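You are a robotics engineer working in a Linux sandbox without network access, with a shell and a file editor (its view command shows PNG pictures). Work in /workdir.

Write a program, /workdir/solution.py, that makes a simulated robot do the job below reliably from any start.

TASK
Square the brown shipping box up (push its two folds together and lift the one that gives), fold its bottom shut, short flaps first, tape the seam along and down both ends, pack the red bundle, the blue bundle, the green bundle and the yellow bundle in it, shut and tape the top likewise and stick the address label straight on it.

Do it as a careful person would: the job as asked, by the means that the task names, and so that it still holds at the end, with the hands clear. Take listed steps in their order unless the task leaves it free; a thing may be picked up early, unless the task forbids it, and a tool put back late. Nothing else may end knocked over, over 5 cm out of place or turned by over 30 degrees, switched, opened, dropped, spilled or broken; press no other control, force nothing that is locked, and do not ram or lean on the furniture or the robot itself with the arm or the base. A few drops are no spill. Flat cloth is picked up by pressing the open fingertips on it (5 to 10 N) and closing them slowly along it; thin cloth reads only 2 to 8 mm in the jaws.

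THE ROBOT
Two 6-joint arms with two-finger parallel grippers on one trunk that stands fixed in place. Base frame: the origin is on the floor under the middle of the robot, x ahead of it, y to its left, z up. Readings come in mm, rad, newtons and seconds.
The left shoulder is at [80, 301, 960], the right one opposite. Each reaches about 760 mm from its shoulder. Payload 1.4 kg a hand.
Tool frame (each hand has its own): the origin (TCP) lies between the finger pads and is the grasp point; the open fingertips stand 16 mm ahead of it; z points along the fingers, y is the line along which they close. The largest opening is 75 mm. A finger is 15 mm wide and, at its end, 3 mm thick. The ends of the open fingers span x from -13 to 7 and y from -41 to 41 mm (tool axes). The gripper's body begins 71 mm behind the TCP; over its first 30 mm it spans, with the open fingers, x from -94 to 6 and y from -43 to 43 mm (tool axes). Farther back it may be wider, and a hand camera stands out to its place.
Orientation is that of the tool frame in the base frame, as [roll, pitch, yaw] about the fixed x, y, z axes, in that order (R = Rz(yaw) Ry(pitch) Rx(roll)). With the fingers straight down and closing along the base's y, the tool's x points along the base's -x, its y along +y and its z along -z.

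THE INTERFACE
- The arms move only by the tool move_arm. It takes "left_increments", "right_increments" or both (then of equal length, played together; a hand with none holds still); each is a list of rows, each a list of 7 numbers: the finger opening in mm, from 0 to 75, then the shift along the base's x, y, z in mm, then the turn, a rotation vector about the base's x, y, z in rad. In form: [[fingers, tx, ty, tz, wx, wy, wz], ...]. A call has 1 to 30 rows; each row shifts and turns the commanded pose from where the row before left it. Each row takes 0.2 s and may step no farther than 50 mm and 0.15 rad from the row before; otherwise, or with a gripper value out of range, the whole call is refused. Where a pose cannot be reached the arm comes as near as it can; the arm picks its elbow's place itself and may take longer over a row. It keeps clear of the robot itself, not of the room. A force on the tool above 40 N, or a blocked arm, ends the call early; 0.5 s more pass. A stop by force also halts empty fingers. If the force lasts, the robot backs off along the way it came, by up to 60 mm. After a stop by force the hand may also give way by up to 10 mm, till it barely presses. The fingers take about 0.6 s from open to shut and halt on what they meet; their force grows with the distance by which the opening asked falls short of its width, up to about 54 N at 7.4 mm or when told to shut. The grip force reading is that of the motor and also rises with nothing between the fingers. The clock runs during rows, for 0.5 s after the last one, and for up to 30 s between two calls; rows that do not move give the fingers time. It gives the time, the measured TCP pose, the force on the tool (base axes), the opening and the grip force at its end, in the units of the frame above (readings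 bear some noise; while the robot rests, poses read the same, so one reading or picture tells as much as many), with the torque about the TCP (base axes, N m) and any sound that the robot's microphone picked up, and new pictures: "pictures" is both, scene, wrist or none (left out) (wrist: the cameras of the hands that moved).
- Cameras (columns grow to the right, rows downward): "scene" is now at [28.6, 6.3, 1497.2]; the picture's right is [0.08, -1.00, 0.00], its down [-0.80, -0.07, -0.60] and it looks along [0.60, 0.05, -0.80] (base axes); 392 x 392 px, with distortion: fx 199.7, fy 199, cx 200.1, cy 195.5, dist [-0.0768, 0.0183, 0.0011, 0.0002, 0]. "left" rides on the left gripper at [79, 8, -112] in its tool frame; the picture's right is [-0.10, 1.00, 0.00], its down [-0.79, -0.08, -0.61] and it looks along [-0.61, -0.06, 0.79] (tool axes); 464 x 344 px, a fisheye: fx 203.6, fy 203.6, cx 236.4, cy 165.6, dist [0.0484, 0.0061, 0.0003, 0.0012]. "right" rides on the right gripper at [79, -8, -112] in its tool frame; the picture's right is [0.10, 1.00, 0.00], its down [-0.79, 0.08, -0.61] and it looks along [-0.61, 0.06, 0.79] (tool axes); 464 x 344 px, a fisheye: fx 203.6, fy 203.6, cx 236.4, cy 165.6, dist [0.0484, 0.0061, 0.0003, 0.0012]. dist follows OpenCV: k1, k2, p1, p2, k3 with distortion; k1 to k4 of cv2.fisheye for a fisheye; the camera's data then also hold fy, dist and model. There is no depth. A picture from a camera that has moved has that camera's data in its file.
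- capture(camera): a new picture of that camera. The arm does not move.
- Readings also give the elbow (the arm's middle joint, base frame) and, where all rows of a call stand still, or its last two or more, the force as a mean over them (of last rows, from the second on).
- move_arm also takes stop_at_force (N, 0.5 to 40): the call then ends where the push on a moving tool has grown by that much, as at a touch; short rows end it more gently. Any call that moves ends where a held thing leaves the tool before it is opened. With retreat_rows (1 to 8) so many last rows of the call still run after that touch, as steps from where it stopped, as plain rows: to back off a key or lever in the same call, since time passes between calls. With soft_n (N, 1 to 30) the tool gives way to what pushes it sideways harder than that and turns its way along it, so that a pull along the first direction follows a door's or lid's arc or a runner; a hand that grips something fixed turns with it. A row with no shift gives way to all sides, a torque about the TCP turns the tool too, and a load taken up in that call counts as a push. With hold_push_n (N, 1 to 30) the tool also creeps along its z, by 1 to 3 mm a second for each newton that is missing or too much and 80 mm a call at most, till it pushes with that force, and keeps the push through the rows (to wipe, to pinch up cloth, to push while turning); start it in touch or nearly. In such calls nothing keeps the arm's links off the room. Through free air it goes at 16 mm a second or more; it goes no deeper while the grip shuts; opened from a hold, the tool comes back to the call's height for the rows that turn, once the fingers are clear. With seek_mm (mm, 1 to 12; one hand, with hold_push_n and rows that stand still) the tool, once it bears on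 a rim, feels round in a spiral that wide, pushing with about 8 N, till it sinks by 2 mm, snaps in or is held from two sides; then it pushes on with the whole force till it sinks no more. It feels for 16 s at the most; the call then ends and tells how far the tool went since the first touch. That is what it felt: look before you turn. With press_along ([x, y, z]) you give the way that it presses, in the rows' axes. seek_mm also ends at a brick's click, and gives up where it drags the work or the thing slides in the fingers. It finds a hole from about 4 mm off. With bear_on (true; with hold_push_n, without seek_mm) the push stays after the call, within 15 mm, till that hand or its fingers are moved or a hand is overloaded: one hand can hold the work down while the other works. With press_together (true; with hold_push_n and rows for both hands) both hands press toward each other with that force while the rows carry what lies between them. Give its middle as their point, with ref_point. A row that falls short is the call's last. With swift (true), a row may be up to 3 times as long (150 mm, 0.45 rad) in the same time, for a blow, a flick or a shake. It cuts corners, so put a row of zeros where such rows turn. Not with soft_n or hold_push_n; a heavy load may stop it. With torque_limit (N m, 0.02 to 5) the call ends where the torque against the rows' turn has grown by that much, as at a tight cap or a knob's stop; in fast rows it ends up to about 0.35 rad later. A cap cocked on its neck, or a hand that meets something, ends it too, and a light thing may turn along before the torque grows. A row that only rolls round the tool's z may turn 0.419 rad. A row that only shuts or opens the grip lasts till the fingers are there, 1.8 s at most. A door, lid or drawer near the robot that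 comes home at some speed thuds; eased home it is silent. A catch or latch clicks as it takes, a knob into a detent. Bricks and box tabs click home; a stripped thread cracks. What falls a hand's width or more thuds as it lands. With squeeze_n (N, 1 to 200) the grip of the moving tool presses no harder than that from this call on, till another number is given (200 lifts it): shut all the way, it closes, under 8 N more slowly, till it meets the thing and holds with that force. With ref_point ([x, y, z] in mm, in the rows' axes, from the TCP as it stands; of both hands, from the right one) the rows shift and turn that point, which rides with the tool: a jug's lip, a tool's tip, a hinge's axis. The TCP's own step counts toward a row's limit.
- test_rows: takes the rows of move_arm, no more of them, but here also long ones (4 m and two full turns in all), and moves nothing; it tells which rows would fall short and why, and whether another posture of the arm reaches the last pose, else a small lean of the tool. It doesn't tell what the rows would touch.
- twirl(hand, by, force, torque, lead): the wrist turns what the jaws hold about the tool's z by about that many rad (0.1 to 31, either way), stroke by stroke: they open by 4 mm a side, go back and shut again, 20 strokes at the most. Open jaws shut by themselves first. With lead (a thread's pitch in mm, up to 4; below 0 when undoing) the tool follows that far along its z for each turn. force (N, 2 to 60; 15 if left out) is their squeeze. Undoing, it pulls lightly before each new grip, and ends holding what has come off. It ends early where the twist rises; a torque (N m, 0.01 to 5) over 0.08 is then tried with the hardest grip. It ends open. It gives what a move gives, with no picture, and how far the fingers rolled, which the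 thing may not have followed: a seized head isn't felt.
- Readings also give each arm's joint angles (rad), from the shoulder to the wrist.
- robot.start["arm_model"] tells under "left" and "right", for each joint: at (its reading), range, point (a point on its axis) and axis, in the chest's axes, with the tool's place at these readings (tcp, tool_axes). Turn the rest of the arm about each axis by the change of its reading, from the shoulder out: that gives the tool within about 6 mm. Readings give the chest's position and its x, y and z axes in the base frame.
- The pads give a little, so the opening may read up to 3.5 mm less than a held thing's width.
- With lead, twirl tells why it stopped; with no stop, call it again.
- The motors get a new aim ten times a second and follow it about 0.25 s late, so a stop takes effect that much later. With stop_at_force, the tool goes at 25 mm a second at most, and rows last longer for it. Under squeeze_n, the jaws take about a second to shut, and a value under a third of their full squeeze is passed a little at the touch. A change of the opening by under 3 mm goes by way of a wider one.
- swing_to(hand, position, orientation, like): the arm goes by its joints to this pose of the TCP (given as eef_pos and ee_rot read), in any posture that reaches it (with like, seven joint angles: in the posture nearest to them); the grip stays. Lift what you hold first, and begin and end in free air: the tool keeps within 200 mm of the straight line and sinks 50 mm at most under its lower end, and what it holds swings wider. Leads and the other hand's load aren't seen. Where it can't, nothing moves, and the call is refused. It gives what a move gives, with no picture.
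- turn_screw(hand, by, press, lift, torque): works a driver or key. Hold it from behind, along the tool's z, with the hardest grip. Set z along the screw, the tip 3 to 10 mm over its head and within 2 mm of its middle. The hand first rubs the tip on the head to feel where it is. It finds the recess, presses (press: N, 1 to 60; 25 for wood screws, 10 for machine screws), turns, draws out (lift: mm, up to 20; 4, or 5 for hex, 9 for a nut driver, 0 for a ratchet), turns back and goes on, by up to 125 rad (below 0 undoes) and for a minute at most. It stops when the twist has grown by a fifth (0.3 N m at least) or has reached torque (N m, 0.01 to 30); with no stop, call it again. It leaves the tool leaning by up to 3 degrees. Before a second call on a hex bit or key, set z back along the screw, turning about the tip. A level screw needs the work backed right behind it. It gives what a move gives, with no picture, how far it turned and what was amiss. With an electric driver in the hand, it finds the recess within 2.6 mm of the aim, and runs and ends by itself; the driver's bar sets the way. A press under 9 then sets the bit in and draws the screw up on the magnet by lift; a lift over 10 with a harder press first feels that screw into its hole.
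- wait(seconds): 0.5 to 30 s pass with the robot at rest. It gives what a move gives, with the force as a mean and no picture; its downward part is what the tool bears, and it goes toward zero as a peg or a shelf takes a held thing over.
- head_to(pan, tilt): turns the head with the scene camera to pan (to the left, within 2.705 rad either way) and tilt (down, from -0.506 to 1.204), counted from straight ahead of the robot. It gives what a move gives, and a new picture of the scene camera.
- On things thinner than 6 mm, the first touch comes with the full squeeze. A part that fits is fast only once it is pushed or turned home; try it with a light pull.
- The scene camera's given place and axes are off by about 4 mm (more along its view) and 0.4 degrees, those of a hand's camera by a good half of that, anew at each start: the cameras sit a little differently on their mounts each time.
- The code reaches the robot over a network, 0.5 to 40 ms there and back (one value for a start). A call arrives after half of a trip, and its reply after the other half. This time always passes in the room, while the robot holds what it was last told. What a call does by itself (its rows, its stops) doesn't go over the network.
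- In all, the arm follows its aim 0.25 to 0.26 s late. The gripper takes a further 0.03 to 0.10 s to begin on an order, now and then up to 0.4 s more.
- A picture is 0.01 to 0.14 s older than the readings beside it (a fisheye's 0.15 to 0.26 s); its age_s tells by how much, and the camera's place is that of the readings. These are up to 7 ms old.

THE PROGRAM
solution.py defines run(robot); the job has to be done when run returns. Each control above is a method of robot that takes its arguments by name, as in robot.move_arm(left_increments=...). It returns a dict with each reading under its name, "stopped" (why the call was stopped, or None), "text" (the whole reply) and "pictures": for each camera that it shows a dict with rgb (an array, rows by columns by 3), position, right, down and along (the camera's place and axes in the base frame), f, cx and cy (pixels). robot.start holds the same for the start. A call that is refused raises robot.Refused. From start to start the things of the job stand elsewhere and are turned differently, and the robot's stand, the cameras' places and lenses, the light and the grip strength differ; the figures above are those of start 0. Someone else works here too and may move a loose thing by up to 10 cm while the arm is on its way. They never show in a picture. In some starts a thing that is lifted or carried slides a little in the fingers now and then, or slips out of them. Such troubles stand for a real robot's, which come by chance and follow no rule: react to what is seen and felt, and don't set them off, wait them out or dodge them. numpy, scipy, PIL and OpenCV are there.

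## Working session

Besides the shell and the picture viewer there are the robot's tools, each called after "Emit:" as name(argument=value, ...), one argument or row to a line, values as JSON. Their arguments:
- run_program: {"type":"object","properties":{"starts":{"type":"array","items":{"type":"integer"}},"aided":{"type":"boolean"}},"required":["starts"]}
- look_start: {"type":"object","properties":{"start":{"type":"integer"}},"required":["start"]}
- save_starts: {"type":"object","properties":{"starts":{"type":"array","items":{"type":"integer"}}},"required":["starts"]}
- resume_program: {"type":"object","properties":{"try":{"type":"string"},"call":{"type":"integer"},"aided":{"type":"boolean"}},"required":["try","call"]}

Start 0 reads:
time: 0.0
left_eef_pos: [369.2, 312.5, 955.1]
left_ee_rot: [3.131, 0.005, 3.122]
left_ft_force: [-0.4, -0.7, 0.2]
left_wrist_torque: [0.01, 0.0, 0.0]
left_grip_width: 75.0
left_finger_force: 0.1
left_joint angles: [-0.028, 0.309, 0.0, 1.566, 1.262, 1.581, -0.047]
left_elbow: [156.7, 301.4, 1212.7]
right_eef_pos: [269.5, -25.5, 955.7]
right_ee_rot: [3.133, -0.004, -3.131]
right_ft_force: [0.4, -0.4, -0.4]
right_wrist_torque: [0.03, -0.02, 0.01]
right_grip_width: 75.2
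right_finger_force: 0.0
right_joint angles: [0.822, 0.393, 0.0, 1.45, 1.295, 1.562, 0.812]
right_elbow: [141.8, -211.8, 1202.1]
chest position: [0.1, 0.0, 960.1]
chest axes: [[1.0, -0.0002, 0.0], [0.0002, 1.0, 0.0], [0.0, 0.0, 1.0]]
head pan, tilt: [0.084, 0.925]
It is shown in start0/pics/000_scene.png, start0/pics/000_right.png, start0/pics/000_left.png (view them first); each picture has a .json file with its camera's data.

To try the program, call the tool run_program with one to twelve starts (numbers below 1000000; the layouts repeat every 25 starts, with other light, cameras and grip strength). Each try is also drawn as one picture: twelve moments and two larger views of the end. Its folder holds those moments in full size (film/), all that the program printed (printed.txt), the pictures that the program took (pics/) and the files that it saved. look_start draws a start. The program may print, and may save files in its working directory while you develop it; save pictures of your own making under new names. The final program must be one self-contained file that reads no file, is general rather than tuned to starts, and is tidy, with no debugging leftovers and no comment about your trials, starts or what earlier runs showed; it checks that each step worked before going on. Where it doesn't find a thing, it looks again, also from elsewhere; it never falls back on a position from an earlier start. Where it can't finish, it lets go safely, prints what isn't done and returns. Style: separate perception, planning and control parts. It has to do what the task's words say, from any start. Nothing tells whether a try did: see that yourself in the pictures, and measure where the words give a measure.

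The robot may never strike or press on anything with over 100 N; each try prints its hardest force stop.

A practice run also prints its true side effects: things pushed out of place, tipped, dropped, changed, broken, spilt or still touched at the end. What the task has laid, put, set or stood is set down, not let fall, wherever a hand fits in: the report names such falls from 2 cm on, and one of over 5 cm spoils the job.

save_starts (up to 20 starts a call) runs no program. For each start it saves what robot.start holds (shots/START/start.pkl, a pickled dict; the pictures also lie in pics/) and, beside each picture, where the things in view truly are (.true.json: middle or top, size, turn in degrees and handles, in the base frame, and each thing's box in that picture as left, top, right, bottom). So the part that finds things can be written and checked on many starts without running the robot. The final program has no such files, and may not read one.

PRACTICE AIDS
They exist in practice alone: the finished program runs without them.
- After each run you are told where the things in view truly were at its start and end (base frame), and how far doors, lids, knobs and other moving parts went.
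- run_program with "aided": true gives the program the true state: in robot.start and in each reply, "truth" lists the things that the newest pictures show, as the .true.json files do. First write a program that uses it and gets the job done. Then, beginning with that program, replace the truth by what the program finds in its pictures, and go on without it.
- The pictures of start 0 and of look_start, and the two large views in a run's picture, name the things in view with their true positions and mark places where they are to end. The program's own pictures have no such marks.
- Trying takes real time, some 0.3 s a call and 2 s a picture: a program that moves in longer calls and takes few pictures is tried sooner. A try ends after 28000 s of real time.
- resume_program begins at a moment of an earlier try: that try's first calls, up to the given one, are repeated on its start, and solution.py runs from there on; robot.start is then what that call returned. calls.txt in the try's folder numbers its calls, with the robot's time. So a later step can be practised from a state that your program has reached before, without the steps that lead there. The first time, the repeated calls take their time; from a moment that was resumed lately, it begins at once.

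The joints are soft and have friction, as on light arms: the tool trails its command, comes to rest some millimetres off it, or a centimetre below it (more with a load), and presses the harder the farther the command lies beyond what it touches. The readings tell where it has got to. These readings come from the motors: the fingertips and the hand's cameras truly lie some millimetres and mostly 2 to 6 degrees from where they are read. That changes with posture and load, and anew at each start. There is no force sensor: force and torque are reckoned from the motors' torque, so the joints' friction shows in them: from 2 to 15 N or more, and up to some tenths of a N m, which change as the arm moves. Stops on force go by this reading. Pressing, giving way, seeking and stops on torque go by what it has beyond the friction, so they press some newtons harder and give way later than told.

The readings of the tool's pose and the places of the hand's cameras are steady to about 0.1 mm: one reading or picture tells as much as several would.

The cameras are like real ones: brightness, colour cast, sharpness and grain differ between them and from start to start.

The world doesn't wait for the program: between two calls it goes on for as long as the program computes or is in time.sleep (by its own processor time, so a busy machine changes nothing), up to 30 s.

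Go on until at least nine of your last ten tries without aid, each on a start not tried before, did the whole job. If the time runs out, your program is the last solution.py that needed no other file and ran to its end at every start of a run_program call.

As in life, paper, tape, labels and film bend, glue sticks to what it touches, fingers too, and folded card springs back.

```bash
cd /workdir; ls -laR . | head -50; cat start0/pics/*.json; nproc; free -g; python3 -V; pip list 2>/dev/null
```

```text
.:
total 16
drwxr-xr-x  4 agent agent 4096 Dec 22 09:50 .
drwxr-xr-x 22 root  root  4096 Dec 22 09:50 ..
drwxr-xr-x  2 agent agent 4096 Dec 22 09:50 pics
drwxr-xr-x  3 agent agent 4096 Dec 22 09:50 start0

./pics:
total 8
drwxr-xr-x 2 agent agent 4096 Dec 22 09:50 .
drwxr-xr-x 4 agent agent 4096 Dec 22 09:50 ..

./start0:
total 12
drwxr-xr-x 3 agent agent 4096 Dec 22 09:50 .
drwxr-xr-x 4 agent agent 4096 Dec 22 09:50 ..
drwxr-xr-x 2 agent agent 4096 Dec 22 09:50 pics

./start0/pics:
total 668
drwxr-xr-x 2 agent agent   4096 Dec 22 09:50 .
drwxr-xr-x 3 agent agent   4096 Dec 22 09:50 ..
-rw-r--r-- 1 agent agent    271 Jan  1  1970 000_left.json
-rw-r--r-- 1 agent agent 216575 Jan  1  1970 000_left.png
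-rw-r--r-- 1 agent agent    269 Jan  1  1970 000_right.json
-rw-r--r-- 1 agent agent 225742 Jan  1  1970 000_right.png
-rw-r--r-- 1 agent agent    271 Jan  1  1970 000_scene.json
-rw-r--r-- 1 agent agent 216055 Jan  1  1970 000_scene.png
{"position": [289.0, 320.5, 1066.9], "right": [0.1183, 0.9929, 0.0113], "down": [0.7818, -0.1001, 0.6156], "along": [0.6123, -0.064, -0.7881], "f": 203.6, "cx": 236.4, "cy": 165.6, "fy": 203.6, "dist": [0.0484, 0.0061, 0.0003, 0.0012], "model": "fisheye", "age_s": 0.198}{"position": [190.7, -35.9, 1067.9], "right": [-0.1058, 0.9944, 0.0095], "down": [0.789, 0.0782, 0.6094], "along": [0.6052, 0.072, -0.7928], "f": 203.6, "cx": 236.4, "cy": 165.6, "fy": 203.6, "dist": [0.0484, 0.0061, 0.0003, 0.0012], "model": "fisheye", "age_s": 0.169}{"position": [28.6, 6.3, 1497.2], "right": [0.0833, -0.9965, 0.0], "down": [-0.7958, -0.0665, -0.6019], "along": [0.5998, 0.0502, -0.7985], "f": 199.7, "cx": 200.1, "cy": 195.5, "fy": 199.0, "dist": [-0.0768, 0.0183, 0.0011, 0.0002, 0], "model": "radial", "age_s": 0.045}2
               total        used        free      shared  buff/cache   available
Mem:               3           0           3           0           0           3
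Swap:              0           0           0
Python 3.13.15
```

View /workdir/start0/pics/000_scene.png

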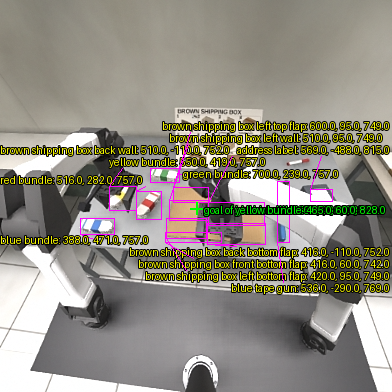

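View /workdir/start0/pics/000_right.png

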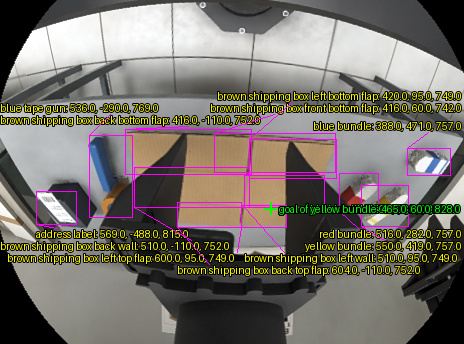

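View /workdir/start0/pics/000_left.png

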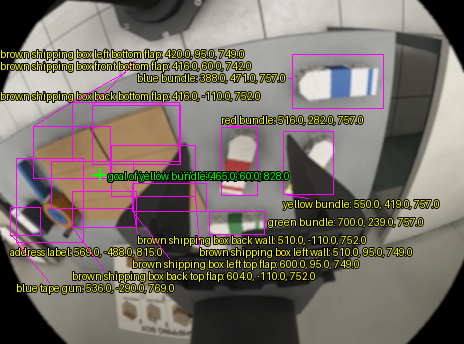

